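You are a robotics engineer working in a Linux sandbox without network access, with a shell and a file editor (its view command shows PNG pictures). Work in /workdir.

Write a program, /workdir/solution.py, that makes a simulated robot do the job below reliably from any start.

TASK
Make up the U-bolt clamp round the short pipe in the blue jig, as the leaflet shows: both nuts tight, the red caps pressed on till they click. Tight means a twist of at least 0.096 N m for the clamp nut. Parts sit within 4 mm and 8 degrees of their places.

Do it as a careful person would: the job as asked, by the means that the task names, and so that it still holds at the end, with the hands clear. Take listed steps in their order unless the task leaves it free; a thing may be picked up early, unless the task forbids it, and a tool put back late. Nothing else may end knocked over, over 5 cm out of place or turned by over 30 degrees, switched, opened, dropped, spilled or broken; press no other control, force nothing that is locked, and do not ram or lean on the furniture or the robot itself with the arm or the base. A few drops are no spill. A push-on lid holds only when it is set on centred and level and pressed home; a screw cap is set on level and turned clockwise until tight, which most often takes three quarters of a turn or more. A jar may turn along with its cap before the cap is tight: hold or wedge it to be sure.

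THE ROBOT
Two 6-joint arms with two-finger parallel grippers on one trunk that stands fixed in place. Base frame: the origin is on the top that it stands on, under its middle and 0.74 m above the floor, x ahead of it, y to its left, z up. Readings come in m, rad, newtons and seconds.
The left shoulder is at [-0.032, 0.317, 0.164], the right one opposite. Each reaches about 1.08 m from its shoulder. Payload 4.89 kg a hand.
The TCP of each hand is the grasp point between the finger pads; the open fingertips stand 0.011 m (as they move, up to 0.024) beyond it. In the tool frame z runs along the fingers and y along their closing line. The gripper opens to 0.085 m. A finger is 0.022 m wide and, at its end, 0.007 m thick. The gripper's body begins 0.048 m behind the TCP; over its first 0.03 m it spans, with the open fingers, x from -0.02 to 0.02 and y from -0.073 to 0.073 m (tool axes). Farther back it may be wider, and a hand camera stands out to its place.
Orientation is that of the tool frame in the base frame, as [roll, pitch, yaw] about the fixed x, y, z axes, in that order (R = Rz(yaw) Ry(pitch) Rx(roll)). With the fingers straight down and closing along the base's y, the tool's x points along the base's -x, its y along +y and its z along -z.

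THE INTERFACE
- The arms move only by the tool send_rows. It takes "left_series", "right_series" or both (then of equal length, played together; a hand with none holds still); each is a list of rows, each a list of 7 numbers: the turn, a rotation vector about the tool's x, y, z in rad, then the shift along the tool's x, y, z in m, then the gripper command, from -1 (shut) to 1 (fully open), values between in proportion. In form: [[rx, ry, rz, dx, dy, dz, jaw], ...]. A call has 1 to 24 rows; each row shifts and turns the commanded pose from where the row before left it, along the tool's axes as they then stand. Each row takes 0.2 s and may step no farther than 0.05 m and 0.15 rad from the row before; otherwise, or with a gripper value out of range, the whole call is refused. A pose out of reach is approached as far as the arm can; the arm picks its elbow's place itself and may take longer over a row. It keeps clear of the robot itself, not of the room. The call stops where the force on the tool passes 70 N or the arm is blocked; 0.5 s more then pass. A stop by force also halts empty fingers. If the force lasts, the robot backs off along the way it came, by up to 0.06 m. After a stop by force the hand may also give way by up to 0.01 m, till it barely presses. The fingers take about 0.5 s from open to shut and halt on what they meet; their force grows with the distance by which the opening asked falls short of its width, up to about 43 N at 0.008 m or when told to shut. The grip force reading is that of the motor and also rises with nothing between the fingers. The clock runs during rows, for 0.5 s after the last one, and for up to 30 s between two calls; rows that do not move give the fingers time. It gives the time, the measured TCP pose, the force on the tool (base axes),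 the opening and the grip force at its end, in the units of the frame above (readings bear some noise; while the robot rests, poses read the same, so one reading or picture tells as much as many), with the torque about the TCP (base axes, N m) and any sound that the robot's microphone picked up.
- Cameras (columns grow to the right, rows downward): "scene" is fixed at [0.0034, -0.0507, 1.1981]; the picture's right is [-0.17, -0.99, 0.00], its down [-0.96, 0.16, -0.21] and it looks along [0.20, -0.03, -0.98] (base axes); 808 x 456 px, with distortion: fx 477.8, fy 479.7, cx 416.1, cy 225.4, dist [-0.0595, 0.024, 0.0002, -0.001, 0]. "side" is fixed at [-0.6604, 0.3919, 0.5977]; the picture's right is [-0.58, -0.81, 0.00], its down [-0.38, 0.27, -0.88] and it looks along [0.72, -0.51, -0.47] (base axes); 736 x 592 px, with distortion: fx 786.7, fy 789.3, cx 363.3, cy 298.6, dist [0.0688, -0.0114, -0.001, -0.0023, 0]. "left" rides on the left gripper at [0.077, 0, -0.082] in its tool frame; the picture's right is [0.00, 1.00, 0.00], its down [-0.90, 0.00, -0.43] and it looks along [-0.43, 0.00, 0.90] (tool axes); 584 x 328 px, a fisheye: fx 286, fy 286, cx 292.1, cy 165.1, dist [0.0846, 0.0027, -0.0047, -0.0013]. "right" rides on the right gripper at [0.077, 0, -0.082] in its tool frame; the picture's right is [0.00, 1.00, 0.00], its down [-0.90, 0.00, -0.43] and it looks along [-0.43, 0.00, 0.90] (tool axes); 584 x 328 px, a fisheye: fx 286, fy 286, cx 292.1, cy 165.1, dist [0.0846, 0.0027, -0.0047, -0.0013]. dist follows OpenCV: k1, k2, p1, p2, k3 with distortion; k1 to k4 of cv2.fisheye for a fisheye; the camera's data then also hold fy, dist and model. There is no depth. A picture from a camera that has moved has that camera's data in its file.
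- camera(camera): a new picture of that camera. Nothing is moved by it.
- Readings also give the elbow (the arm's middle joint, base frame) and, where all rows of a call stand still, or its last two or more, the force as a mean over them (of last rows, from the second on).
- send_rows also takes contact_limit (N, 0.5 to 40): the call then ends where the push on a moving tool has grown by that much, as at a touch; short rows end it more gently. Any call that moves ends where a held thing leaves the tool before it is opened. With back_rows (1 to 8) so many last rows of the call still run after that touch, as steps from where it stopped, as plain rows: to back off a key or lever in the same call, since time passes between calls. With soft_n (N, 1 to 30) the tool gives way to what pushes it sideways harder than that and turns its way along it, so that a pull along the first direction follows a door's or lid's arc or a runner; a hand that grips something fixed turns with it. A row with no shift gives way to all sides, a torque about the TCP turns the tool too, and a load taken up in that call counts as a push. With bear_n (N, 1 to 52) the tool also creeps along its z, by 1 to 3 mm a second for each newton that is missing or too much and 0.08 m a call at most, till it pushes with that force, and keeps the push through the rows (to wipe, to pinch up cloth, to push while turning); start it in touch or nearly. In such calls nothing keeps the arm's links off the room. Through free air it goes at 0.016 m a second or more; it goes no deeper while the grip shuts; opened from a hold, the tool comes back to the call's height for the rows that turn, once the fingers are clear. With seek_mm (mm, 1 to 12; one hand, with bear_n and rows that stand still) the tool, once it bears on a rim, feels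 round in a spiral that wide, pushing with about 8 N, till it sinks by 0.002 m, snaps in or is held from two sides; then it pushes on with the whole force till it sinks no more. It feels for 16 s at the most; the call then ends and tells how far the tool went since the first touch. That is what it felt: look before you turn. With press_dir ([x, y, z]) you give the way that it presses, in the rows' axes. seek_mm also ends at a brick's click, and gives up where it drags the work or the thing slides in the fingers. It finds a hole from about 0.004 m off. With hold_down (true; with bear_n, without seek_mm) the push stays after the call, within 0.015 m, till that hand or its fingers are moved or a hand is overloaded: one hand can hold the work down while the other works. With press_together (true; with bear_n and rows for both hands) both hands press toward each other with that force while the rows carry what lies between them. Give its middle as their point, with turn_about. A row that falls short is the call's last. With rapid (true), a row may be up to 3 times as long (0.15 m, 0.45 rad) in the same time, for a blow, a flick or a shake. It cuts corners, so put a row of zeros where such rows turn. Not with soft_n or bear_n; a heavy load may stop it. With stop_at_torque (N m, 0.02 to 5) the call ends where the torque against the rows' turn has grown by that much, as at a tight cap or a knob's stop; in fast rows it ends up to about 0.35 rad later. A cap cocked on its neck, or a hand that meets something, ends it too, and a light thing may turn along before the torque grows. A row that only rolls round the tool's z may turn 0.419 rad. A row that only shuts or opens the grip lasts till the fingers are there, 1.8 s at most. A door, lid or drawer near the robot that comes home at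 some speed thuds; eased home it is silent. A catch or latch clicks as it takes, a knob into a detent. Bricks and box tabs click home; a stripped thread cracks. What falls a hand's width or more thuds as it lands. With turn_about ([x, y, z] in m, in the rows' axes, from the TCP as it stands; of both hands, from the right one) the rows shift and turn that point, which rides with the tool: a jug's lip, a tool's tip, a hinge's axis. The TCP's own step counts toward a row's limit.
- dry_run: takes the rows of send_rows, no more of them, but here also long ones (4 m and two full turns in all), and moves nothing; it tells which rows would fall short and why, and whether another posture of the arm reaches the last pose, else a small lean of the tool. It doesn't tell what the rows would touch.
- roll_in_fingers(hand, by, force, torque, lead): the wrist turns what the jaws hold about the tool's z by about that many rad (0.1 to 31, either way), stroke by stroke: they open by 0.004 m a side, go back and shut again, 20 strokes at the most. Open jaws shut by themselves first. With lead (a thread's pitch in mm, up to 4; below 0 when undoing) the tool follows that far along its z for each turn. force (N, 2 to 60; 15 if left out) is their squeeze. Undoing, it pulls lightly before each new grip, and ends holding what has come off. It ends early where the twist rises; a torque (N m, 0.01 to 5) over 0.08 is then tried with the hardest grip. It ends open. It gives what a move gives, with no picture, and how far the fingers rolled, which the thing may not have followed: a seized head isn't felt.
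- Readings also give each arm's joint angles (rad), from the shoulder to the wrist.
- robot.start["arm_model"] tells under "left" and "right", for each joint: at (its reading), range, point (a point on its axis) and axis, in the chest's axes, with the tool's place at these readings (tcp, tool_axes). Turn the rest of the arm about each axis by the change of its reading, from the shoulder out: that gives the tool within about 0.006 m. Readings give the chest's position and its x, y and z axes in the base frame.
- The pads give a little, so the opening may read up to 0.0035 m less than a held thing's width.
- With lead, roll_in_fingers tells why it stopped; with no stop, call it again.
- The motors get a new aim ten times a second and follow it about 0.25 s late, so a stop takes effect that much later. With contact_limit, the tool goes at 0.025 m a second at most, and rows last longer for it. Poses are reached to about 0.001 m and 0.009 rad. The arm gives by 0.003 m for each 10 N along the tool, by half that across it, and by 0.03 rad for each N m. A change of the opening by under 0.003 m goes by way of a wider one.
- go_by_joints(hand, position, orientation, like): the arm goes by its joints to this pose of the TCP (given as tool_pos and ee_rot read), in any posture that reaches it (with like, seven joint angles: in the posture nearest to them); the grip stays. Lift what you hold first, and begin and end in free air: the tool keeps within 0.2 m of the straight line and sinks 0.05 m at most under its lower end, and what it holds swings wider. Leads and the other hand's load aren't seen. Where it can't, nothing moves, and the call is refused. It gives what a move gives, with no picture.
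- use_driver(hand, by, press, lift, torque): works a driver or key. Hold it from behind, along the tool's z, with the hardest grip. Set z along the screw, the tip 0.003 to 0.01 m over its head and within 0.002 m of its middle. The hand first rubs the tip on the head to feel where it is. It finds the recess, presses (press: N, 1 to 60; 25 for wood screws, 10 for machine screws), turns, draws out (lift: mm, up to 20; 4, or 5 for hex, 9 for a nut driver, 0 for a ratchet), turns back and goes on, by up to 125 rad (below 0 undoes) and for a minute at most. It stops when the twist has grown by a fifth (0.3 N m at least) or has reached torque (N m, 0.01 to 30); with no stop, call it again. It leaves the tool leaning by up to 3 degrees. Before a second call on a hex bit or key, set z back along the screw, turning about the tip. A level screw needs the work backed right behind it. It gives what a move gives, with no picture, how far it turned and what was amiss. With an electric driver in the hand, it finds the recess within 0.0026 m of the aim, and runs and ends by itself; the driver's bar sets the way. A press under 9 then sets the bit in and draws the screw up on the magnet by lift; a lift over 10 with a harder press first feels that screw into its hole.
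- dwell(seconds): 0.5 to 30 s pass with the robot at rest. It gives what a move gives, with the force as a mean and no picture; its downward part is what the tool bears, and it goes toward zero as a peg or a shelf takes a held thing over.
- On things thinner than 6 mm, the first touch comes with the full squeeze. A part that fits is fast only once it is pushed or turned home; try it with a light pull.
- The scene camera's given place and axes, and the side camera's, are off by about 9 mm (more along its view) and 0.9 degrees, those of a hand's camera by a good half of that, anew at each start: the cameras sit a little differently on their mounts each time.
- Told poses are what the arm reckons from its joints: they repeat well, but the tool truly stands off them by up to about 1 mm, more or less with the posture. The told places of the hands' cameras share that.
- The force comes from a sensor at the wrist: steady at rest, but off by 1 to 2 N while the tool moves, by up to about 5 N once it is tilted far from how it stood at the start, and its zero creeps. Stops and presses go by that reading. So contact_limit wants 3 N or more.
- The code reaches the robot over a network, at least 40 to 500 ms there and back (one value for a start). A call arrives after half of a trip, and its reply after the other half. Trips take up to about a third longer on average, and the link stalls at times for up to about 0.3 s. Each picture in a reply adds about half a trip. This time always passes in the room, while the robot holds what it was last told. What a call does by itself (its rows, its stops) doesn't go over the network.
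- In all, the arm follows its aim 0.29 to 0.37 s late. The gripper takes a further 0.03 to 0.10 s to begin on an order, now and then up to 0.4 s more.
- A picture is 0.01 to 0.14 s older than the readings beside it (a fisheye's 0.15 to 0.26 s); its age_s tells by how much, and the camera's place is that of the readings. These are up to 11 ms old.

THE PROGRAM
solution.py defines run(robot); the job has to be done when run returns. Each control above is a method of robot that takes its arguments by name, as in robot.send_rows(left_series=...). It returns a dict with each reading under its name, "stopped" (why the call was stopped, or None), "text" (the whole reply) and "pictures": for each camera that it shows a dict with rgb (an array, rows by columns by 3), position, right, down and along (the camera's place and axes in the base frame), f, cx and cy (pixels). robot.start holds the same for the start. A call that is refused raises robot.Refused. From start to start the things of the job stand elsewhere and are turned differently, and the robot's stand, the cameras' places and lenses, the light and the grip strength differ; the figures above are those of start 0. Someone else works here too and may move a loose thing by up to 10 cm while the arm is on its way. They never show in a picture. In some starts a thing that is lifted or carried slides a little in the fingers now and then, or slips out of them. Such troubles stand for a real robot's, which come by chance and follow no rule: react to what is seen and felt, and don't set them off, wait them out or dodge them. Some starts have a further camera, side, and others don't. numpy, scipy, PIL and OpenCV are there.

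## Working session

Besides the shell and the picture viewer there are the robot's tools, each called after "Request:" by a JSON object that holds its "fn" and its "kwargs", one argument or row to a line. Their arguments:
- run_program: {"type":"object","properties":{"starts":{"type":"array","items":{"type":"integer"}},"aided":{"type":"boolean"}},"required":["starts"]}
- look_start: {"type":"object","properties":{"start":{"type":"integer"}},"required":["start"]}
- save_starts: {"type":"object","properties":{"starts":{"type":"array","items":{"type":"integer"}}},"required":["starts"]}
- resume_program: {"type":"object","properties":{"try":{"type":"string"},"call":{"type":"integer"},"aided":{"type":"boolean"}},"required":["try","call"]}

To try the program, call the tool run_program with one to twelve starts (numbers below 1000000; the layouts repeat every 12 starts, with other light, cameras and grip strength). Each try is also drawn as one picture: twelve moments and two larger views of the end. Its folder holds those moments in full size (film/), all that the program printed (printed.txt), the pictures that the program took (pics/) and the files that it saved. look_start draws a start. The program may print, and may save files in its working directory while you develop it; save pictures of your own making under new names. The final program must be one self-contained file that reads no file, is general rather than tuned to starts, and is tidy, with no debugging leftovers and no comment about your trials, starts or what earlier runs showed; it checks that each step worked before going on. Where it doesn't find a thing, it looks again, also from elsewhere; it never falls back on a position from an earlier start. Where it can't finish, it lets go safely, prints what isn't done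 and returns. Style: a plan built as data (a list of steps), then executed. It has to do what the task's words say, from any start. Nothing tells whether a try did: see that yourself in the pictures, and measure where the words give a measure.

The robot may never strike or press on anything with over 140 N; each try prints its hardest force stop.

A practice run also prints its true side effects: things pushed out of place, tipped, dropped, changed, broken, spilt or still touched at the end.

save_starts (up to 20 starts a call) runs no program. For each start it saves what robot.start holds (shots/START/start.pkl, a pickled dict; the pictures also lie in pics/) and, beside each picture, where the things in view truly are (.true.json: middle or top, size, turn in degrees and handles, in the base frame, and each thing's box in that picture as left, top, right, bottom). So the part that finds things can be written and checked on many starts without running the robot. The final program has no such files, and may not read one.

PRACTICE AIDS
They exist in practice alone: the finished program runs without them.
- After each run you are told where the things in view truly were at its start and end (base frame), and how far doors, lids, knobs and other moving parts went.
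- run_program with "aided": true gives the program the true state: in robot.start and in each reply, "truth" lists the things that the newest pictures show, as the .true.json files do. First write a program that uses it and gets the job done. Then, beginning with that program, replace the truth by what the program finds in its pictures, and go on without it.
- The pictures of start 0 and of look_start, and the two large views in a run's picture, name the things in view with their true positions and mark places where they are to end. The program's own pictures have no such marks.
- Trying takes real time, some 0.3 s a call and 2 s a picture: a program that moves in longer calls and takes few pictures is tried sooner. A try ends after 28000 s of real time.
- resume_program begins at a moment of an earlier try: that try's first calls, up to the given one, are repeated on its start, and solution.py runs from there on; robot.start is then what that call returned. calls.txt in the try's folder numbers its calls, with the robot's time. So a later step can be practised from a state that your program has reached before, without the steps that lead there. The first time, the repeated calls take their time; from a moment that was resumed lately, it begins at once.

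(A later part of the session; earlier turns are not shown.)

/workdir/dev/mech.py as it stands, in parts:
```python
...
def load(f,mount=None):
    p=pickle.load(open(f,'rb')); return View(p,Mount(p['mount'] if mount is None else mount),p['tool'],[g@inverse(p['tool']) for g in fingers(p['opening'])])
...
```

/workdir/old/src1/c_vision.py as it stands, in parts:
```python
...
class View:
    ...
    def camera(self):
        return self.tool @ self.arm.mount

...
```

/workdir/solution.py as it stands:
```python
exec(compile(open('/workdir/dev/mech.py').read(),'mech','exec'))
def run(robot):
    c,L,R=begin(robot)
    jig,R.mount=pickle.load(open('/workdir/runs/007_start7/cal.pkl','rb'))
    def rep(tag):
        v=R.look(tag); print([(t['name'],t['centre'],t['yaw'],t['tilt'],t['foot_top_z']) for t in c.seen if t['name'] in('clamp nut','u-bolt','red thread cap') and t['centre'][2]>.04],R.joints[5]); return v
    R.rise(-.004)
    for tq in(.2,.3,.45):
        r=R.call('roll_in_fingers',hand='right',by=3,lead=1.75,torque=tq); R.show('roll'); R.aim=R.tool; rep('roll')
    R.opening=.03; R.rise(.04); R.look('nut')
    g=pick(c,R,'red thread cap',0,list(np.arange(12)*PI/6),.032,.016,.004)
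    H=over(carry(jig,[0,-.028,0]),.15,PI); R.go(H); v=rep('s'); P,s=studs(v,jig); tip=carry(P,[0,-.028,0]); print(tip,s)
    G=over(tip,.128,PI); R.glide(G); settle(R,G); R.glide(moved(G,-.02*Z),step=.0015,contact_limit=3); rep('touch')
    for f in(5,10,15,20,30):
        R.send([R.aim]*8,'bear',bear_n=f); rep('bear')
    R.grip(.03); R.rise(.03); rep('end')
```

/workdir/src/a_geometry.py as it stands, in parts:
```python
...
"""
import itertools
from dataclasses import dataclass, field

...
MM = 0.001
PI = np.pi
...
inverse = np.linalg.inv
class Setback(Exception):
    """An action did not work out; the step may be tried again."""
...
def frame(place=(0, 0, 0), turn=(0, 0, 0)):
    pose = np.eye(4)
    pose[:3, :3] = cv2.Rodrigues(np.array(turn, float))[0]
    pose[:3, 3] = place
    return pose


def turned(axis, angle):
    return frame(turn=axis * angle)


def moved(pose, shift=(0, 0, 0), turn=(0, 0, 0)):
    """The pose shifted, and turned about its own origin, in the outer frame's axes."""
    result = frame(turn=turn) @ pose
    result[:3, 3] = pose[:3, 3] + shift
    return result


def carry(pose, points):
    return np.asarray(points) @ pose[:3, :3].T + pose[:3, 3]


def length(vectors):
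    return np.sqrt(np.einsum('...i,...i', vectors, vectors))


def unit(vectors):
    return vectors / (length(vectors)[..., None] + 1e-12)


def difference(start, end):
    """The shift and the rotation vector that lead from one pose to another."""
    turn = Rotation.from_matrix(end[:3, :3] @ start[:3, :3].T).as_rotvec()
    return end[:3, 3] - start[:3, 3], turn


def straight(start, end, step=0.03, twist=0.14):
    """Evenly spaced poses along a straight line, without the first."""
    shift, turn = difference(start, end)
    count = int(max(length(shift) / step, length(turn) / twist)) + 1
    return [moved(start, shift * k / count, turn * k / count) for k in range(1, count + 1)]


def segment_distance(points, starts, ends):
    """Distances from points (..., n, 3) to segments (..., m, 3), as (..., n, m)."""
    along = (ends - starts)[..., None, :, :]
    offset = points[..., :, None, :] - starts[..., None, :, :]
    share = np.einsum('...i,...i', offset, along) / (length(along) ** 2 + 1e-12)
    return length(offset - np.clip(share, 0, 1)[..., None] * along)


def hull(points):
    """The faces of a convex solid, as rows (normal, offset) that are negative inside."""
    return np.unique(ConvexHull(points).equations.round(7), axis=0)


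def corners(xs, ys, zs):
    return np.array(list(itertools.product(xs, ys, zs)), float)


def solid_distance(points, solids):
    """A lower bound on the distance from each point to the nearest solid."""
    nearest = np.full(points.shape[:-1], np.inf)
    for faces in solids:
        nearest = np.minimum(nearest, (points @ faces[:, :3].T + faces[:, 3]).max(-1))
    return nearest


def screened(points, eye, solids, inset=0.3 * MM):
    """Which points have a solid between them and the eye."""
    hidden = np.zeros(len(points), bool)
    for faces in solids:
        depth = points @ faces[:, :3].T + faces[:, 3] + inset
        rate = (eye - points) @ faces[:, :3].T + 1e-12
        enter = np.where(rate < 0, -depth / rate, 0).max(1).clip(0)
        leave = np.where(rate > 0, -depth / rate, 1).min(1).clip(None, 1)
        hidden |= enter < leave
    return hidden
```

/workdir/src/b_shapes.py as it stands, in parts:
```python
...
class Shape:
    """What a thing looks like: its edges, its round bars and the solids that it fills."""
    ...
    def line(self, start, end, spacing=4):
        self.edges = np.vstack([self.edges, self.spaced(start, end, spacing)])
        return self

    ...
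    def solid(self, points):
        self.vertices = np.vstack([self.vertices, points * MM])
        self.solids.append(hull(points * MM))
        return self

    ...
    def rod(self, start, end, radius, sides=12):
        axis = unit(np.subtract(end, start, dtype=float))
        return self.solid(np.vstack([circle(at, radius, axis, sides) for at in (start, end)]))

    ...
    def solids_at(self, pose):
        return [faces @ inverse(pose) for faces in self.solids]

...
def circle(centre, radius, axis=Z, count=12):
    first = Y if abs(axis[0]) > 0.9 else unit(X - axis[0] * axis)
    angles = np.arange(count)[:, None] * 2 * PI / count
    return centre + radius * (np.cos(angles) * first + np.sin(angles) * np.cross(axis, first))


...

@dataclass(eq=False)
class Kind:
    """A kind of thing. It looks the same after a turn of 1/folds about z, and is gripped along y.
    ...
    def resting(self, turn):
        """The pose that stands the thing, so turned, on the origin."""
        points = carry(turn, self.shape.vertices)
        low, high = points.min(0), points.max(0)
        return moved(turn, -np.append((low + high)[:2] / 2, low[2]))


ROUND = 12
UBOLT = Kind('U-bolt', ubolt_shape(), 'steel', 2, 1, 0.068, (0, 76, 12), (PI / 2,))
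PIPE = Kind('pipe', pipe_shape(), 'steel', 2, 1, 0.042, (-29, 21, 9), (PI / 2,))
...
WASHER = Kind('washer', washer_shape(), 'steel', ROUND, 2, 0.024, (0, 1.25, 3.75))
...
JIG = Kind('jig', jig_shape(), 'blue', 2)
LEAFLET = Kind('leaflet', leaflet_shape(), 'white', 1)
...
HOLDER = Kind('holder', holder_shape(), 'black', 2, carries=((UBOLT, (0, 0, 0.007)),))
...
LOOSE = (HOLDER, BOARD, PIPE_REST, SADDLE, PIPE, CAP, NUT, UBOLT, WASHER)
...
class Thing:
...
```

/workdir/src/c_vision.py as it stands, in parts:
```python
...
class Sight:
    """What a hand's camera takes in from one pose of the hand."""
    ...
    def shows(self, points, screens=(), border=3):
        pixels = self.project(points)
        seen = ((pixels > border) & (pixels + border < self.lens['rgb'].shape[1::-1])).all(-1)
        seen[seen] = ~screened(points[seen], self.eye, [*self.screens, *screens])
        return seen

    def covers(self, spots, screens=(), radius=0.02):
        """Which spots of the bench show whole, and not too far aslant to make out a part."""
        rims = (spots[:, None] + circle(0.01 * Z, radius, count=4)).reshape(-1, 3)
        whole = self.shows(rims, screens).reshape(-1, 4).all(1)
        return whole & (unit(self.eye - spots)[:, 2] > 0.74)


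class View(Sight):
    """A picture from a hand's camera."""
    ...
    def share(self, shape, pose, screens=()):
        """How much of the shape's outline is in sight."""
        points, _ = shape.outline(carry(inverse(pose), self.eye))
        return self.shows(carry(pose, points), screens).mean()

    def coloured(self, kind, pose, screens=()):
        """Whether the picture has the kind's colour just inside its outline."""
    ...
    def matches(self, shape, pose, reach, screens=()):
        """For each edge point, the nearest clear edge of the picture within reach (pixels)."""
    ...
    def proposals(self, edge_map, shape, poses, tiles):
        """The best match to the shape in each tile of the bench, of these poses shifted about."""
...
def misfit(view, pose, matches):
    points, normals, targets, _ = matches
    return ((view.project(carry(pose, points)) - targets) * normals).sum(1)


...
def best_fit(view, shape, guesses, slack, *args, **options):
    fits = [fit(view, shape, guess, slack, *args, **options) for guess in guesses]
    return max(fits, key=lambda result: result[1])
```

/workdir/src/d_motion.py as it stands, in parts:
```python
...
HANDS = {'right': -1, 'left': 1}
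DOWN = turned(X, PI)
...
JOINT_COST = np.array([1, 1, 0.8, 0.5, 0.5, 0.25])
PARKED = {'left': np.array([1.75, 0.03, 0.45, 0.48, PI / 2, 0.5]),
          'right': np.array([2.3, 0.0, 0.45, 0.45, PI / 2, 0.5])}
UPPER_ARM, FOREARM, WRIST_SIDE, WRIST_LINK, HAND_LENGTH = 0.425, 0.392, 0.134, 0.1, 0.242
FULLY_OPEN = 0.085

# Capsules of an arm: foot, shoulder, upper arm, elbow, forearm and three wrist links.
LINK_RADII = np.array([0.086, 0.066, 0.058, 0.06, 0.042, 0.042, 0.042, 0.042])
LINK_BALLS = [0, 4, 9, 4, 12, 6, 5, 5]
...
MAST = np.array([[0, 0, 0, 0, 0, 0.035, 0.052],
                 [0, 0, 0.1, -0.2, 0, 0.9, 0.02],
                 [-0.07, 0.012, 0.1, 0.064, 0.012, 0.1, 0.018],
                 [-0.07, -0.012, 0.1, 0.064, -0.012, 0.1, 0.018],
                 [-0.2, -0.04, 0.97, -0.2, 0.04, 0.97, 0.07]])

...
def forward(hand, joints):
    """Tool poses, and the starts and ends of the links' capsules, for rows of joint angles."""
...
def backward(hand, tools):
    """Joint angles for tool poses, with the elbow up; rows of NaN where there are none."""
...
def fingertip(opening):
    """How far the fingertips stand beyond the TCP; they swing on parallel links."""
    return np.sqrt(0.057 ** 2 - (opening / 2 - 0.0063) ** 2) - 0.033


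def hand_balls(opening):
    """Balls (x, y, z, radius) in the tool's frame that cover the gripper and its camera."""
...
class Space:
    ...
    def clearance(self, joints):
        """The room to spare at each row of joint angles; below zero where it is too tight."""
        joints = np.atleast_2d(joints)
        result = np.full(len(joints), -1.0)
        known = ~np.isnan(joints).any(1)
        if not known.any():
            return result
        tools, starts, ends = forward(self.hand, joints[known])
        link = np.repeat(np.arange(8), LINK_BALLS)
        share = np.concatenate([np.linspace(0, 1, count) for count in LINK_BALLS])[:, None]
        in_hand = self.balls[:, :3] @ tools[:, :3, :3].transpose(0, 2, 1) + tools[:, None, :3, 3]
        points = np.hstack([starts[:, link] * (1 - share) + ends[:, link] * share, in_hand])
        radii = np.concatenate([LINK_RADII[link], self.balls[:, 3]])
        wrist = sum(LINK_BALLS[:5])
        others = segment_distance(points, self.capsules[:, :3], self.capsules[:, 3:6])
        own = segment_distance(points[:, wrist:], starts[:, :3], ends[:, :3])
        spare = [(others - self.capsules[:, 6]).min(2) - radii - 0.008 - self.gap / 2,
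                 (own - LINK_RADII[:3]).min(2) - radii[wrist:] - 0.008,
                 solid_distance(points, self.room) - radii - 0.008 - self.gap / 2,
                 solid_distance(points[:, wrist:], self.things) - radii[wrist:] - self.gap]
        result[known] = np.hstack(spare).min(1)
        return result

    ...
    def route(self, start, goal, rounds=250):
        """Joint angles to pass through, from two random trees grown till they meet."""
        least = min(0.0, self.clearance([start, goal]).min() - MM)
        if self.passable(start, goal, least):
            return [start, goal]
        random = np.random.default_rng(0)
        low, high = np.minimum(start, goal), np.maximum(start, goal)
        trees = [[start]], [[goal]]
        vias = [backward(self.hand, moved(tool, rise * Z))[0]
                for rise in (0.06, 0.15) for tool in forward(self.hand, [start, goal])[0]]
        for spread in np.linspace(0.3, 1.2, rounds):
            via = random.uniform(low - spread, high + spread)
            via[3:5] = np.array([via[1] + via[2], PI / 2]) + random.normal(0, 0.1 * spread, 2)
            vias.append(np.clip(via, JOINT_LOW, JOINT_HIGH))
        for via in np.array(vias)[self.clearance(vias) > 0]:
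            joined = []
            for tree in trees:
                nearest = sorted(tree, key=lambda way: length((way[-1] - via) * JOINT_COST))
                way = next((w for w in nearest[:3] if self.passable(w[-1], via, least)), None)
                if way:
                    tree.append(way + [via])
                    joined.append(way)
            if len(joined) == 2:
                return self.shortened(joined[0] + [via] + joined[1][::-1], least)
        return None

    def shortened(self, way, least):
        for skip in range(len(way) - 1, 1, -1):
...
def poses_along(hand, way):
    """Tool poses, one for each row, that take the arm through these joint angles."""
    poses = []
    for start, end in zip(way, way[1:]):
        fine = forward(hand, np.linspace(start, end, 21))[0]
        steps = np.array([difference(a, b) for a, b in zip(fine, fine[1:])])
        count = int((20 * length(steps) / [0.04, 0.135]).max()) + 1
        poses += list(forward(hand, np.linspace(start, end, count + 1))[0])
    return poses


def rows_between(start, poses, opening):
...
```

```bash
cd /workdir && python - <<'E'
s=open('src/d_motion.py').read()
a=s.index('@dataclass\nclass Space'); b=s.index('        random = np.random')
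s=s[:a]+'''def fingers_shape(opening):
    """The fingers as they stand in the hand camera's way."""
    half, tip = opening / 2 / MM, fingertip(opening) / MM
    shape = Shape()
    for s in (-1, 1):
        shape.solid(np.vstack([corners((-12, 12), (s * half, s * (half + 9)), [tip + 1]),
                               corners((-12, 12), (s * half, s * (half + 20)), [tip - 38])]))
        shape.solid(np.vstack([corners((-20, 20), (s * half, s * (half + 32)), [tip - 37]),
                               corners((-20, 20), (s * 8, s * 75), [-70])]))
    return shape


def arm_capsules(hand, joints):
    _, starts, ends = forward(hand, joints)
    return np.column_stack([starts[0], ends[0], LINK_RADII])


def capsule_solids(capsules):
    shape = Shape()
    for capsule in capsules / MM:
        shape.rod(capsule[:3], capsule[3:6], 0.92 * capsule[6], 8)
    return shape.solids


@dataclass
class Space:
    """What one arm has to keep clear of, and the search for ways through it."""
    hand: str
    balls: np.ndarray
    capsules: np.ndarray
    room: list
    things: list
    gap: float

    def margins(self, joints):
        """The room to spare at each row of joint angles, from each obstacle."""
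        tools, starts, ends = forward(self.hand, joints)
        link = np.repeat(np.arange(8), LINK_BALLS)
        share = np.concatenate([np.linspace(0, 1, count) for count in LINK_BALLS])[:, None]
        in_hand = self.balls[:, :3] @ tools[:, :3, :3].transpose(0, 2, 1) + tools[:, None, :3, 3]
        points = np.hstack([starts[:, link] * (1 - share) + ends[:, link] * share, in_hand])
        radii = np.concatenate([LINK_RADII[link], self.balls[:, 3]])[:, None]
        wrist, wide = sum(LINK_BALLS[:5]), 0.007 + self.gap / 2
        others = segment_distance(points, self.capsules[:, :3], self.capsules[:, 3:6])
        own = segment_distance(points[:, wrist:], starts[:, :3], ends[:, :3])
        spare = [others - self.capsules[:, 6] - radii - wide,
                 own - LINK_RADII[:3] - radii[wrist:] - 0.008,
                 solid_distances(points, self.room) - radii - wide,
                 solid_distances(points[:, wrist:], self.things) - radii[wrist:] - self.gap]
        return np.hstack([part.min(1) for part in spare])

    def clearance(self, joints):
        """The least margin at each row of joint angles; below zero where the arm cannot be."""
        joints = np.atleast_2d(joints)
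        result = np.full(len(joints), -1.0)
        rows = np.flatnonzero(~np.isnan(joints).any(1))
        for first in range(0, len(rows), 200):
            result[rows[first:first + 200]] = self.margins(joints[rows[first:first + 200]]).min(1)
        return result

    def clearance_at(self, tools):
        return self.clearance(backward(self.hand, tools))

    def passable(self, start, end, least):
        count = int(np.abs((end - start) * JOINT_COST).sum() / 0.025) + 2
        way = np.linspace(start, end, count)
        return all((self.margins(part) >= least).all() for part in (way[::8], way))

    def route(self, start, goal, rounds=300):
        """Joint angles to pass through, from two random trees grown till they meet."""
        least = np.minimum(0, self.margins([start, goal]).min(0) - MM)
        if self.passable(start, goal, least):
            return [start, goal]
'''+s[b:]
s=s.replace("        return None\n\n    def shortened","        raise Setback(f'the {self.hand} arm has no clear way')\n\n    def shortened")
s=s.replace("for rise in (0.06, 0.15)","for rise in (0.03, 0.06, 0.15)")
s=s.replace("poses += list(forward(hand, np.linspace(start, end, count + 1))[0])","poses += list(forward(hand, np.linspace(start, end, count + 1)[1:])[0])\n        poses.append(poses[-1])")
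open('src/d_motion.py','w').write(s)
s=open('src/a_geometry.py').read()
a=s.index('def solid_distance'); b=s.index('def screened')
s=s[:a]+'''def solid_distances(points, solids):
    """A lower bound on the distance from each point to each solid."""
    return np.stack([(points @ faces[:, :3].T + faces[:, 3]).max(-1) for faces in solids], -1)


'''+s[b:]
s=s.replace('''def corners(''','''def beyond(direction, offset):
    """The solid that fills all space from this offset on, in this direction."""
    return np.append(-direction, offset)[None]


def corners(''')
open('src/a_geometry.py','w').write(s)
E
cat > src/e_arm.py <<'E'


class Arm:
    """One arm: its readings, its moves, its camera and what it holds."""

    def __init__(self, bench, hand):
        self.bench, self.hand = bench, hand
        self.aim, self.opening = self.tool, FULLY_OPEN
        self.lens = self.picture()
        self.mount = self.told_mount = inverse(self.tool) @ self.camera_pose(self.lens)
        self.jig = self.load = self.grip = None

    def read(self, name):
        return self.bench.reply[f'{self.hand}_{name}']

    @property
    def tool(self):
        turn = Rotation.from_euler('xyz', self.read('ee_rot')).as_rotvec()
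        return frame(self.read('tool_pos'), turn)

    @property
    def joints(self):
        return np.delete(self.read('joint angles'), 2)

    @property
    def other(self):
        return next(arm for arm in self.bench.arms if arm is not self)

    @property
    def parked(self):
        return np.abs(self.joints - PARKED[self.hand]).max() < 0.15

    def effort(self, tools):
        """How much moving it takes to get to each of these poses."""
        way = np.abs((backward(self.hand, tools) - self.joints) * JOINT_COST).sum(1)
        return way + (0 if self.other.parked else 3)

    def call(self, control, **arguments):
        try:
            self.bench.reply = getattr(self.bench.robot, control)(**arguments)
        except self.bench.robot.Refused as refusal:
            self.aim = self.tool
            raise Setback(f'the robot refused a move: {refusal}') from refusal
        return self.bench.reply

    def send(self, poses, **options):
        """Go through the poses. Returns whether a guarded move ended at a touch."""
        for first in range(0, len(poses), 24):
            part = poses[first:first + 24]
            rows = {f'{self.hand}_series': rows_between(self.aim, part, self.opening)}
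            reply = self.call('send_rows', **rows, **options)
            short = length(difference(part[-1], self.tool)[0]) > 0.012 and 'bear_n' not in options
            astray = reply['stopped'] or 'bear_n' in options or 'out of reach' in reply['text']
            self.aim = self.tool if astray or short else part[-1]
            self.check_load()
            if reply['stopped'] and 'as much as was asked' in reply['stopped']:
                return True
            if reply['stopped'] or short:
                raise Setback(reply['stopped'] or f'the {self.hand} arm fell short')
        return False

    def check_load(self):
        if self.load and self.read('opening') < self.load.kind.width - 0.007:
            thing, self.load = self.load, None
            self.bench.lose(thing, self.tool[:3, 3])
            raise Setback(f'the {thing.kind.name} slipped out of the fingers')

    def glide(self, goal, step=0.025):
        self.send(straight(self.aim, goal, step) + [goal])

    def feel(self, goal, force=4, step=0.004):
        """Move straight and slowly; returns whether something was touched on the way."""
        return self.send(straight(self.aim, goal, step) + [goal], contact_limit=force)

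    def settle(self, goal):
        """Go to the goal, then take out what is left of the error."""
        self.glide(goal)
        for _ in range(3):
            error = difference(self.tool, goal)[0]
            if length(error * (1, 1, 0.5)) < 0.35 * MM:
                break
            self.glide(moved(self.aim, error))
        self.aim = goal
        if length(difference(self.tool, goal)[0]) > 0.002:
            self.aim = self.tool
            raise Setback(f'the {self.hand} arm fell short')

    def rise(self, height):
        self.glide(moved(self.aim, max(height - self.aim[2, 3], 0) * Z))

    def jaws(self, opening):
        self.opening = opening
        self.send([self.aim])

    def release(self, opening):
        self.load = None
        self.jaws(min(opening, FULLY_OPEN))

    def follow(self, goal):
        opening = max(self.opening, self.read('opening'))
        space = self.bench.space(self, opening, travelling=True, other=self.other.joints)
        self.send(poses_along(self.hand, space.route(self.joints, goal)))
        self.aim = self.tool

    def park(self):
        if not self.parked:
            self.follow(PARKED[self.hand])

    def travel(self, tool):
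        self.other.park()
        self.follow(backward(self.hand, tool)[0])

    def picture(self):
        return self.bench.robot.camera(camera=self.hand)['pictures'][self.hand]

    @staticmethod
    def camera_pose(picture):
        axes = np.column_stack([picture['right'], picture['down'], picture['along']])
        return frame(picture['position'], Rotation.from_matrix(axes).as_rotvec())

    def screens(self, tool, opening, joints):
        """The parts of the robot that may stand in this camera's way."""
        own = capsule_solids(arm_capsules(self.hand, joints)[:3])
        return fingers_shape(opening).solids_at(tool) + own + STANDING[self.other.hand]

    def look(self):
        picture, tool = self.picture(), self.tool
        tool[:3, :3] = (self.camera_pose(picture) @ inverse(self.told_mount))[:3, :3]
        screens = self.screens(tool, self.read('opening'), self.joints)
        return View(self, tool, screens, picture['rgb'])


STANDING = {hand: capsule_solids(np.vstack([MAST[:4], arm_capsules(hand, joints)[:3]]))
            for hand, joints in PARKED.items()}


def over(place, height, yaw, tilt=0.0):
    """A tool pose with the fingers down, tilted about their closing line."""
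    return frame((place[0], place[1], height), yaw * Z) @ DOWN @ turned(Y, tilt)


def turns(count, span=2 * PI):
    return np.arange(count) * span / count
E
cat > src/f_bench.py <<'E'


# ---------------------------------------------------------------- the bench

FOUND, STILL_THERE = 0.55, 0.42
OVERVIEW_HEIGHT, SEARCH_HEIGHT = 0.37, 0.2


class Bench:
    """The two arms, and what is known of the things in front of them."""

    def __init__(self, robot):
        self.robot, self.reply = robot, robot.start
        self.arms = [Arm(self, hand) for hand in HANDS]
        self.things, self.mounted, self.last_seen, self.tumbled = [], {}, {}, set()

    def known(self, kind):
        return [thing for thing in self.things if thing.kind is kind]

    def missing(self, kind):
        everything = self.things + list(self.mounted.values()) + [arm.load for arm in self.arms]
        return sum(thing.kind is kind for thing in everything if thing) < kind.count

    def solids(self, without=None):
        everything = self.things + list(self.mounted.values())
        return [solid for thing in everything if thing is not without for solid in thing.solids]

    def lose(self, thing, place):
        self.last_seen[thing.kind] = place
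        self.tumbled.add(thing.kind)

    @property
    def middle(self):
        return next((jig.pose[:3, 3] for jig in self.known(JIG)), 0.15 * X - 0.1 * Y)

    def grid(self, step):
        """Points all over the work area, which lies round the jig."""
        ticks = np.arange(-0.24 + step / 2, 0.33, step), np.arange(-0.45 + step / 2, 0.52, step)
        return self.middle + corners(*ticks, [0])

    def space(self, arm, opening, travelling=False, without=None, other=None):
        """The arm's obstacles. On a journey it also keeps above whatever may have been moved."""
        x, y, _ = self.middle
        room = [beyond(Y, y + 0.615), beyond(X, x + 0.45),
                hull(corners((x - 0.02, 1), (-1.5, y - 0.53), (0, 0.27))),
                hull(corners((-0.1, 1), (-1.5, y - 0.53), (0, 0.06)))]
        room += next((leaflet.solids for leaflet in self.known(LEAFLET)),
                     [hull(corners((0.25, 1), (-0.6, 0.6), (0, 0.28)))])
        other = PARKED[arm.other.hand] if other is None else other
        capsules = np.vstack([MAST, arm_capsules(arm.other.hand, other)])
        balls = hand_balls(opening)
        if not travelling:
            things = self.solids(without) + [beyond(-Z, 0.004)]
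            return Space(arm.hand, balls, capsules, room, things, 0.5 * MM)
        things = [beyond(-Z, -0.1 if self.missing(HOLDER) else -0.05),
                  hull(self.middle + corners((-0.042, 0.042), (-0.046, 0.046), (0, 0.1)))]
        things += [solid for kind in (UBOLT, PIPE) for t in self.known(kind) for solid in t.solids]
        if arm.load:
            points = carry(arm.grip, arm.load.kind.shape.vertices)
            balls = np.vstack([balls, np.insert(points[::len(points) // 50 + 1], 3, 0, axis=1)])
        return Space(arm.hand, balls, capsules, room, things, 0.012)

    def match(self, view, kind, guess, screens, reaches=(4, 2.5, 1.5)):
        """Fit a thing that rests somewhere near the guess; no support if its colour is wrong."""
        spin = 0 if kind.folds == ROUND and abs(guess[2, 2]) > 0.9 else 0.1
        slack = [0.004, 0.004, 0, 0, 0, spin]
        pose, support = fit(view, kind.shape, guess, slack, screens, reaches=reaches)
        return pose, support * view.coloured(kind, pose, screens)

    def review(self, view, kinds=LOOSE):
        """Bring what is known up to date with a picture."""
        for thing in [thing for thing in self.things if thing.kind in kinds]:
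            screens = self.solids(thing)
            clear = view.share(thing.kind.shape, thing.pose, screens) > 0.6
            if clear and unit(view.eye - thing.centre)[2] > 0.74:
                pose, support = self.match(view, thing.kind, thing.pose, screens)
                if support > STILL_THERE:
                    thing.pose = pose
                else:
                    self.things.remove(thing)
                    self.last_seen[thing.kind] = thing.centre
        edge_map = functools.cache(lambda: view.edge_map(self.solids()))
        for kind in filter(self.missing, kinds):
            screens = self.solids()
            guesses = [guess for guess in self.guesses(view, kind, edge_map)
                       if view.share(kind.shape, guess, screens) > 0.55]
            finds = [self.match(view, kind, guess, screens, (5, 3, 2, 1.5)) for guess in guesses]
            for pose, support in sorted(finds, key=lambda find: -find[1]):
                if support > FOUND and self.missing(kind):
                    self.admit(Thing(kind, pose))

    def guesses(self, view, kind, edge_map):
        """Likely poses of such a thing: in the place made for it, or anywhere on the bench."""
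        yield from (thing.pose @ frame(place) for thing in self.things
                    for carried, place in thing.kind.carries if carried is kind)
        if kind in (UBOLT, WASHER) and kind not in self.tumbled:
            return
        for tumble in (0,) + (kind.tumbles if kind in self.tumbled else ()):
            if kind is LEAFLET:
                yaws = np.arange(-0.6, 0.6, 0.02)
            elif kind.folds == ROUND and not tumble:
                yaws = [0]
            else:
                span = 2 * PI / (1 if tumble else kind.folds)
                yaws = turns(int(span * kind.radius / 0.004) + 1, span)
            poses = [turned(Z, yaw) @ kind.resting(turned(Y, tumble)) for yaw in yaws]
            found = view.proposals(edge_map(), kind.shape, poses, self.grid(0.07))
            yield from itertools.islice((pose for pose in found if view.coloured(kind, pose)), 4)

    def admit(self, find):
        """Take in a find. Of two things that seem to share a place, the larger is the real one."""
        def within(a, b):
            return solid_distances(a.centre, b.solids).min() < 0.004

        def rival(thing):
            carried = any(kind is find.kind for kind, _ in thing.kind.carries)
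            return not carried and (within(find, thing) or within(thing, find))

        rivals = list(filter(rival, self.things))
        if all(thing.kind.radius < find.kind.radius for thing in rivals):
            self.things = [thing for thing in self.things if thing not in rivals] + [find]

    def lookouts(self, height):
        """Poses from which either hand can look at the bench."""
        tools = np.array([over(place, height, yaw, 0.25)
                          for place in self.grid(0.1) for yaw in turns(4)])
        for arm in self.arms:
            joints = backward(arm.hand, tools)
            for row in np.flatnonzero(self.space(arm, FULLY_OPEN, True).clearance(joints) > 0.005):
                yield Sight(arm, tools[row], arm.screens(tools[row], FULLY_OPEN, joints[row]))

    def search(self, kinds, enough, near=None, looks=14, height=SEARCH_HEIGHT):
        """Look where most is left unseen, again and again, till enough has been found."""
        if enough():
            return True
        spots = self.grid(0.035)
        odds = 0.2 + np.exp(-(length(spots - self.middle) / 0.35) ** 2)
        if near is not None:
            odds += 40 * np.exp(-(length((spots - near)[:, :2]) / 0.11) ** 2)
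        sights, solids = list(self.lookouts(height)), self.solids()
        cover = np.array([sight.covers(spots, solids) for sight in sights])
        for _ in range(min(looks, len(sights))):
            effort = np.array([sight.arm.effort(sight.tool)[0] for sight in sights])
            best = (cover @ odds / (6 + effort)).argmax()
            arm = sights[best].arm
            arm.opening = FULLY_OPEN
            arm.travel(sights[best].tool)
            self.review(arm.look(), kinds)
            if enough():
                return True
            odds[cover[best]] *= 0.15
            cover[best] = False
        return False

    def calibrate(self, arm):
        """Learn how the camera sits on the hand, and the jig's pose, from views all round it."""
        jig = self.known(JIG)[0]
        tools = [over(self.middle, 0.13, yaw) @ frame(-0.025 * X) for yaw in turns(4)]
        space = self.space(arm, FULLY_OPEN, True)
        tools = [tool for tool in tools if space.clearance_at(tool)[0] > 0]
        if len(tools) < 2:
            raise Setback(f'the {arm.hand} hand cannot get over the jig')
        tools.sort(key=lambda tool: backward(arm.hand, tool)[0, 5])
        views, found = [], []
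        starts = [moved(jig.pose, shift) for shift in circle(0 * Z, 0.005, count=5)]
        for tool in [moved(tools[0], 0.07 * Z)] + tools:
            arm.travel(tool)
            views.append(arm.look())
            pose, _ = best_fit(views[-1], JIG.shape, starts, [0.01, 0.01, 0.005, 0, 0, 0.03],
                               reaches=(8, 5, 3, 2))
            found.append(views[-1].matches(JIG.shape, pose, 2))

        def apply(state):
            arm.mount = arm.told_mount @ frame(0.004 * state[:3], 0.007 * state[3:6])
            return moved(jig.pose, (*0.02 * state[6:8], 0), 0.05 * state[8] * Z)

        def errors(state):
            pose = apply(state)
            misfits = [misfit(view, pose, m) * m[3] for view, m in zip(views, found)]
            return np.concatenate(misfits + [0.3 * state])

        state = np.zeros(9)
        for reach in (2, 1.5, 1.5):
            state = least_squares(errors, state, loss='soft_l1', f_scale=0.4).x
            found = [view.matches(JIG.shape, apply(state), reach) for view in views]
        pose = apply(state)
        if min((m[3] * (np.abs(misfit(v, pose, m)) < 1)).mean() for v, m in zip(views, found)) < 0.4:
            raise Setback(f'the views of the jig from the {arm.hand} hand disagree')
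        arm.jig = jig.pose = pose if pose[0, 0] > 0 else pose @ turned(Z, PI)
        return views
E
python - <<'E'
s=open('/workdir/src/a_geometry.py').read()
s=s.replace('import itertools\nfrom dataclasses import dataclass, field','import functools\nimport itertools\nfrom dataclasses import dataclass')
open('/workdir/src/a_geometry.py','w').write(s)
s=open('/workdir/src/b_shapes.py').read()
s=s.replace('''        low, high = points.min(0), points.max(0)
        return moved(turn, -np.append((low + high)[:2] / 2, low[2]))''','''        sway = points.mean(0) - self.shape.vertices.mean(0)
        return moved(turn, -np.append(sway[:2], points[:, 2].min()))''')
open('/workdir/src/b_shapes.py','w').write(s)
E
cat > dev/harness.py <<'E'
# development only: logs calls, saves views, compares with the layout's true places
import pickle,time,sys,os,glob
sys.path.insert(0,'/workdir/dev'); import lay
np.set_printoptions(precision=4,suppress=True,linewidth=200)
NAMES={'U-bolt':'u-bolt','pipe':'short pipe','washer':'clamp washer','nut':'clamp nut','cap':'red thread cap','holder':'black holder'}
class Dev: n=0; log=None; truth=None; t0=time.time()
def log(*a):
    if Dev.log is None: Dev.log=open('log.txt','w')
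    print(*a,file=Dev.log,flush=True)
def stack():
    f=sys._getframe(2); names=[]
    while f and f.f_code.co_name!='run': names.append(f.f_code.co_name); f=f.f_back
    return '<'.join([n for n in names if n not in('send','call')][:3])
_call,_look,_pic,_match=Arm.call,Arm.look,Arm.picture,Bench.match
def call(s,control,**kw):
    Dev.n+=1; r=_call(s,control,**kw)
    extra={k:v for k,v in r.items() if not k.startswith(('left_','right_','chest','stopped')) and 'joints allow' not in k and k not in('t','text','pictures','truth','arm_model')}
    log(f'#{Dev.n}',stack(),s.hand[0],r['t'],f'cpu{time.process_time():.0f}',(s.tool[:3,3]*1000).round(1),'F',s.read('contact_force'),'op',s.read('opening'),s.read('grasp_force'),'TOUCH' if 'as much as was asked' in (r['stopped'] or '') else r['stopped'] or '',extra or '')
    return r
def picture(s):
    Dev.n+=1; r=s.bench.robot.camera(camera=s.hand); Dev.truth=r.get('truth'); Dev.pic=r['pictures'][s.hand]; return Dev.pic
def look(s):
    v=_look(s); v.n=Dev.n; b=s.bench; tag=stack().split('<')[0]
    pickle.dump(dict(Dev.pic,tool=v.tool,hand=s.hand,opening=s.read('opening'),joints=s.joints,truth=Dev.truth,mount=s.mount,grip=s.grip,load=s.load and s.load.kind.name,jig=s.jig,
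        things=[(t.kind.name,t.pose) for t in b.things],mounted=[(t.kind.name,t.pose) for t in b.mounted.values()]),open(f'v{Dev.n:03d}_{tag}.pkl','wb'))
    pickle.dump({a.hand:(a.mount,a.jig) for a in b.arms},open('cal.pkl','wb'))
    log(f'#{Dev.n} look',stack())
    if s.load and Dev.truth:
        for t in Dev.truth:
            if t['name']==NAMES.get(s.load.kind.name,s.load.kind.name) and length(t['centre']-v.tool[:3,3])<.08: log('    true in hand',(carry(inverse(v.tool),t['centre'])*1000).round(1),'tilt',t['tilt'])
    return v
def match(s,view,kind,*a,**k):
    pose,sup=_match(s,view,kind,*a,**k)
    T=[t for t in Dev.truth or [] if t['name']==NAMES.get(kind.name,kind.name)]; c=Thing(kind,pose).centre
    e=min([length((t['centre']-c)[:2]) for t in T]+[.999])*1000
    log(f"    {'scan' if len(a)>2 else 'keep'} {kind.name} {(c[:2]*1000).round(1)} {sup:.2f} err {e:.1f}"); return pose,sup
Arm.call,Arm.look,Arm.picture,Bench.match=call,look,picture,match
E
cat > build.py <<'E'
import glob,sys
src=''.join(open(f).read() for f in sorted(glob.glob('/workdir/src/*.py')))
for f in sys.argv[1:]: src+='\n\n'+open(f'/workdir/dev/{f}.py').read()
open('/workdir/solution.py','w').write(src); compile(src,'solution.py','exec')
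print(src.count('\n'),'lines')
E
cat > dev/survey.py <<'E'
def run(robot):
    b=Bench(robot)
    for a in b.arms: a.rise(OVERVIEW_HEIGHT)
    ok=b.search((LEAFLET,JIG),lambda:not(b.missing(LEAFLET) or b.missing(JIG)),np.array([.3,-.05,0]),height=OVERVIEW_HEIGHT)
    print(ok,[(t.kind.name,t.pose[:3,3].round(3),round(np.degrees(np.arctan2(t.pose[1,0],t.pose[0,0])),1)) for t in b.things])
    for a in sorted(b.arms,key=lambda a:a.parked): b.calibrate(a)
    ok=b.search(LOOSE,lambda:False,looks=9)
    print([k.name for k in LOOSE if b.missing(k)],time.time()-Dev.t0,time.process_time())
E
python build.py harness survey
```

```text
1111 lines
```

Request:
{"fn": "run_program", "kwargs": {
  "starts": [20],
  "aided": true
}}

```text
start 20: the program crashed; ended at 60 s after 22 calls; force stops 0; side effects: none; picture: runs/012_start20/film.png
truly, at the start (base frame, m): u-bolt middle [0.157, 0.113, 0.051], turned -63.0 degrees; short pipe middle [0.245, 0.042, 0.021], turned -111.0 degrees; saddle middle [0.06, 0.255, 0.008], turned 143.0 degrees; clamp washer middle [0.25, -0.281, 0.027], turned -76.0 degrees; clamp washer middle [0.264, -0.336, 0.027], turned -76.0 degrees; clamp nut middle [0.088, -0.069, 0.005], turned -13.0 degrees; red thread cap middle [0.154, -0.219, 0.008], turned 162.0 degrees; clamp nut middle [0.052, -0.273, 0.005], turned 147.0 degrees; red thread cap middle [0.282, -0.094, 0.008], turned 164.0 degrees; leaflet middle [0.446, -0.094, 0.133], turned -81.0 degrees; rack post middle [0.261, -0.664, 0.128], turned -90.0 degrees; washer board middle [0.257, -0.309, 0.015], turned -76.0 degrees
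truly, at the end (base frame, m): u-bolt middle [0.157, 0.113, 0.051], turned -63.0 degrees; short pipe middle [0.245, 0.042, 0.021], turned -111.0 degrees; saddle middle [0.06, 0.255, 0.008], turned 143.0 degrees; clamp washer middle [0.25, -0.281, 0.027], turned -76.0 degrees; clamp washer middle [0.264, -0.336, 0.027], turned -76.0 degrees; clamp nut middle [0.088, -0.069, 0.005], turned -13.0 degrees; red thread cap middle [0.154, -0.219, 0.008], turned 162.0 degrees; clamp nut middle [0.052, -0.273, 0.005], turned 147.0 degrees; red thread cap middle [0.282, -0.094, 0.008], turned 164.0 degrees
solution.py:464: RuntimeWarning: Mean of empty slice.
  scores = edge_map[(layer % DIRECTIONS, *cells.astype(int).T)].mean(0)
  ret = um.true_divide(
True [('leaflet', array([ 0.35 , -0.104,  0.   ]), np.float64(9.1)), ('jig', array([ 0.19 , -0.077,  0.   ]), np.float64(0.3))]
Traceback (most recent call last):
  File "solution.py", line 1109, in run
    for a in sorted(b.arms,key=lambda a:a.parked): b.calibrate(a)
                                                   ~~~~~~~~~~~^^^
  File "solution.py", line 1039, in calibrate
    arm.travel(tool)
    ~~~~~~~~~~^^^^^^
  File "solution.py", line 840, in travel
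    self.follow(backward(self.hand, tool)[0])
    ~~~~~~~~~~~^^^^^^^^^^^^^^^^^^^^^^^^^^^^^^
  File "solution.py", line 831, in follow
    self.send(poses_along(self.hand, space.route(self.joints, goal)))
    ~~~~~~~~~^^^^^^^^^^^^^^^^^^^^^^^^^^^^^^^^^^^^^^^^^^^^^^^^^^^^^^^^
  File "solution.py", line 788, in send
    raise Setback(reply['stopped'] or f'the {self.hand} arm fell short')
<run_path>.Setback: the right arm fell short
```

```bash
cd /workdir && cut -c1-200 runs/012_start20/log.txt; wc -l src/*
```

```text
#3 glide<rise r 2.4 cpu1 [ 518.7 -405.7  369.7] F [0.2, 0.2, -0.7] op 0.0851 0.0  {'head pan, tilt': [0.028, 1.208]}
#4 glide<rise l 3.8 cpu1 [552.5  96.8 369.5] F [0.0, 0.1, -0.1] op 0.0851 0.1  {'head pan, tilt': [0.028, 1.208]}
#5 follow<park<travel r 11.0 cpu2 [ -48.  -329.9  730.5] F [0.6, 0.2, -0.5] op 0.0851 0.0  {'head pan, tilt': [0.028, 1.208]}
#6 follow<park<travel r 14.3 cpu2 [-220.8 -307.3  700.4] F [0.8, 0.1, -0.7] op 0.0851 0.1  {'head pan, tilt': [0.028, 1.208]}
#7 follow<travel<search l 17.4 cpu2 [260.  -99.8 369.5] F [0.0, -0.7, 0.3] op 0.0851 0.1  {'head pan, tilt': [0.028, 1.208]}
#8 look search
    scan leaflet [490.1 -81.9] 0.95 err 45.7
    scan leaflet [480.2 -19.6] 0.53 err 81.9
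    scan leaflet [573.4 -45.8] 0.56 err 136.2
    scan leaflet [ 578.9 -171.1] 0.63 err 153.6
    scan jig [190.4 -76.8] 0.79 err 999.0
    scan jig [190.4 -76.8] 0.79 err 999.0
    scan jig [190.5 -63.1] 0.37 err 999.0
    scan jig [190.5 -67.6] 0.42 err 999.0
#9 follow<travel<calibrate l 30.4 cpu9 [165.7 -77.3 200. ] F [0.7, -0.3, -0.2] op 0.0851 0.0  {'head pan, tilt': [0.028, 1.208]}
#10 follow<travel<calibrate l 31.5 cpu9 [165.7 -77.2 199.9] F [0.3, 0.0, 0.1] op 0.0851 0.0  {'head pan, tilt': [0.028, 1.208]}
#11 look calibrate
#12 follow<travel<calibrate l 33.5 cpu9 [164.7 -76.2 130. ] F [0.2, -0.8, -0.4] op 0.0851 0.0  {'head pan, tilt': [0.028, 1.208]}
#13 look calibrate
#14 follow<travel<calibrate l 37.5 cpu9 [ 191.7 -101.8  130.5] F [0.2, -0.2, -0.3] op 0.0851 0.0  {'head pan, tilt': [0.028, 1.208]}
#15 look calibrate
#16 follow<travel<calibrate l 41.6 cpu10 [215.2 -76.4 129.8] F [0.1, -0.3, -0.5] op 0.0851 0.0  {'head pan, tilt': [0.028, 1.208]}
#17 look calibrate
#18 follow<travel<calibrate l 45.6 cpu10 [190.6 -52.  130.5] F [0.3, -0.6, -0.2] op 0.0851 0.1  {'head pan, tilt': [0.028, 1.208]}
#19 look calibrate
#20 follow<park<travel l 52.1 cpu10 [-65.9 288.8 737.1] F [0.3, 0.1, 0.1] op 0.0851 0.0  {'head pan, tilt': [0.028, 1.208]}
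#21 follow<park<travel l 57.0 cpu10 [-123.6  154.3  694.4] F [0.4, -0.1, -0.1] op 0.0851 0.1  {'head pan, tilt': [0.028, 1.208]}
#22 follow<travel<calibrate r 59.5 cpu10 [-128.6  -90.   566.1] F [0.1, 0.4, -0.9] op 0.0851 0.0  {'right hand out of reach, approached as far as the arm can': "row 8 (row 8: the arm would meet the ro
  111 src/a_geometry.py
  224 src/b_shapes.py
  171 src/c_vision.py
  223 src/d_motion.py
  143 src/e_arm.py
  190 src/f_bench.py
 1062 total
```

```bash
cd /workdir && tail -1 runs/012_start20/log.txt | cut -c100-500; python - <<'E'
s=open('src/d_motion.py').read()
s=s.replace("""                 [0, 0, 0.1, -0.2, 0, 0.9, 0.02],
""","""                 [0, 0, 0.1, -0.1, 0, 0.5, 0.02],
""").replace("""                 [-0.2, -0.04, 0.97, -0.2, 0.04, 0.97, 0.07]])""","""                 [-0.1, 0, 0.5, -0.2, 0, 0.9, 0.035],
                 [-0.2, -0.04, 0.97, -0.2, 0.04, 0.97, 0.09]])""")
s=s.replace("    gap: float\n","    gap: float\n    berth: float\n").replace("wrist, wide = sum(LINK_BALLS[:5]), 0.007 + self.gap / 2","wrist = sum(LINK_BALLS[:5])").replace("- wide","- self.berth")
s=s.replace('''"""What one arm has to keep clear of, and the search for ways through it."""''','''"""What an arm keeps clear of: things by the gap, the robot and the room by the berth."""''')
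s=s.replace("        raise Setback(f'the {self.hand} arm has no clear way')","        if self.berth < 0.015:\n            raise Setback(f'the {self.hand} arm has no clear way')\n        return replace(self, berth=0.012).route(start, goal, 4 * rounds)").replace("rounds=300","rounds=150")
s=s.replace("        random = np.random.default_rng(0)\n","").replace("random.uniform","RANDOM.uniform").replace("random.normal","RANDOM.normal").replace("FULLY_OPEN = 0.085\n","FULLY_OPEN = 0.085\nRANDOM = np.random.default_rng(0)\n")
open('src/d_motion.py','w').write(s)
s=open('src/a_geometry.py').read().replace('import dataclass\n','import dataclass, replace\n'); open('src/a_geometry.py','w').write(s)
s=open('src/f_bench.py').read().replace("things, 0.5 * MM)","things, 0.5 * MM, 0.007)").replace("things, 0.012)","things, 0.012, 0.03)").replace(".clearance(joints) > 0.005",".clearance(joints) > 0"); open('src/f_bench.py','w').write(s)
s=open('src/c_vision.py').read().replace("*cells.astype(int).T)].mean(0)","*cells.astype(int).T)].sum(0) / (len(spots) + 1)").replace("return self.shows(carry(pose, points), screens).mean()","return self.shows(carry(pose, points), screens).sum() / (len(points) + 1)"); open('src/c_vision.py','w').write(s)
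s=open('dev/harness.py').read().replace("'chest','stopped'","'chest','stopped','head'"); open('dev/harness.py','w').write(s)
E
python build.py harness survey
```

```text
'right hand out of reach, approached as far as the arm can': "row 8 (row 8: the arm would meet the robot's body; short by 0.013 m and 0.017 rad)", 'head pan, tilt': [0.028, 1.208]}
1115 lines
```

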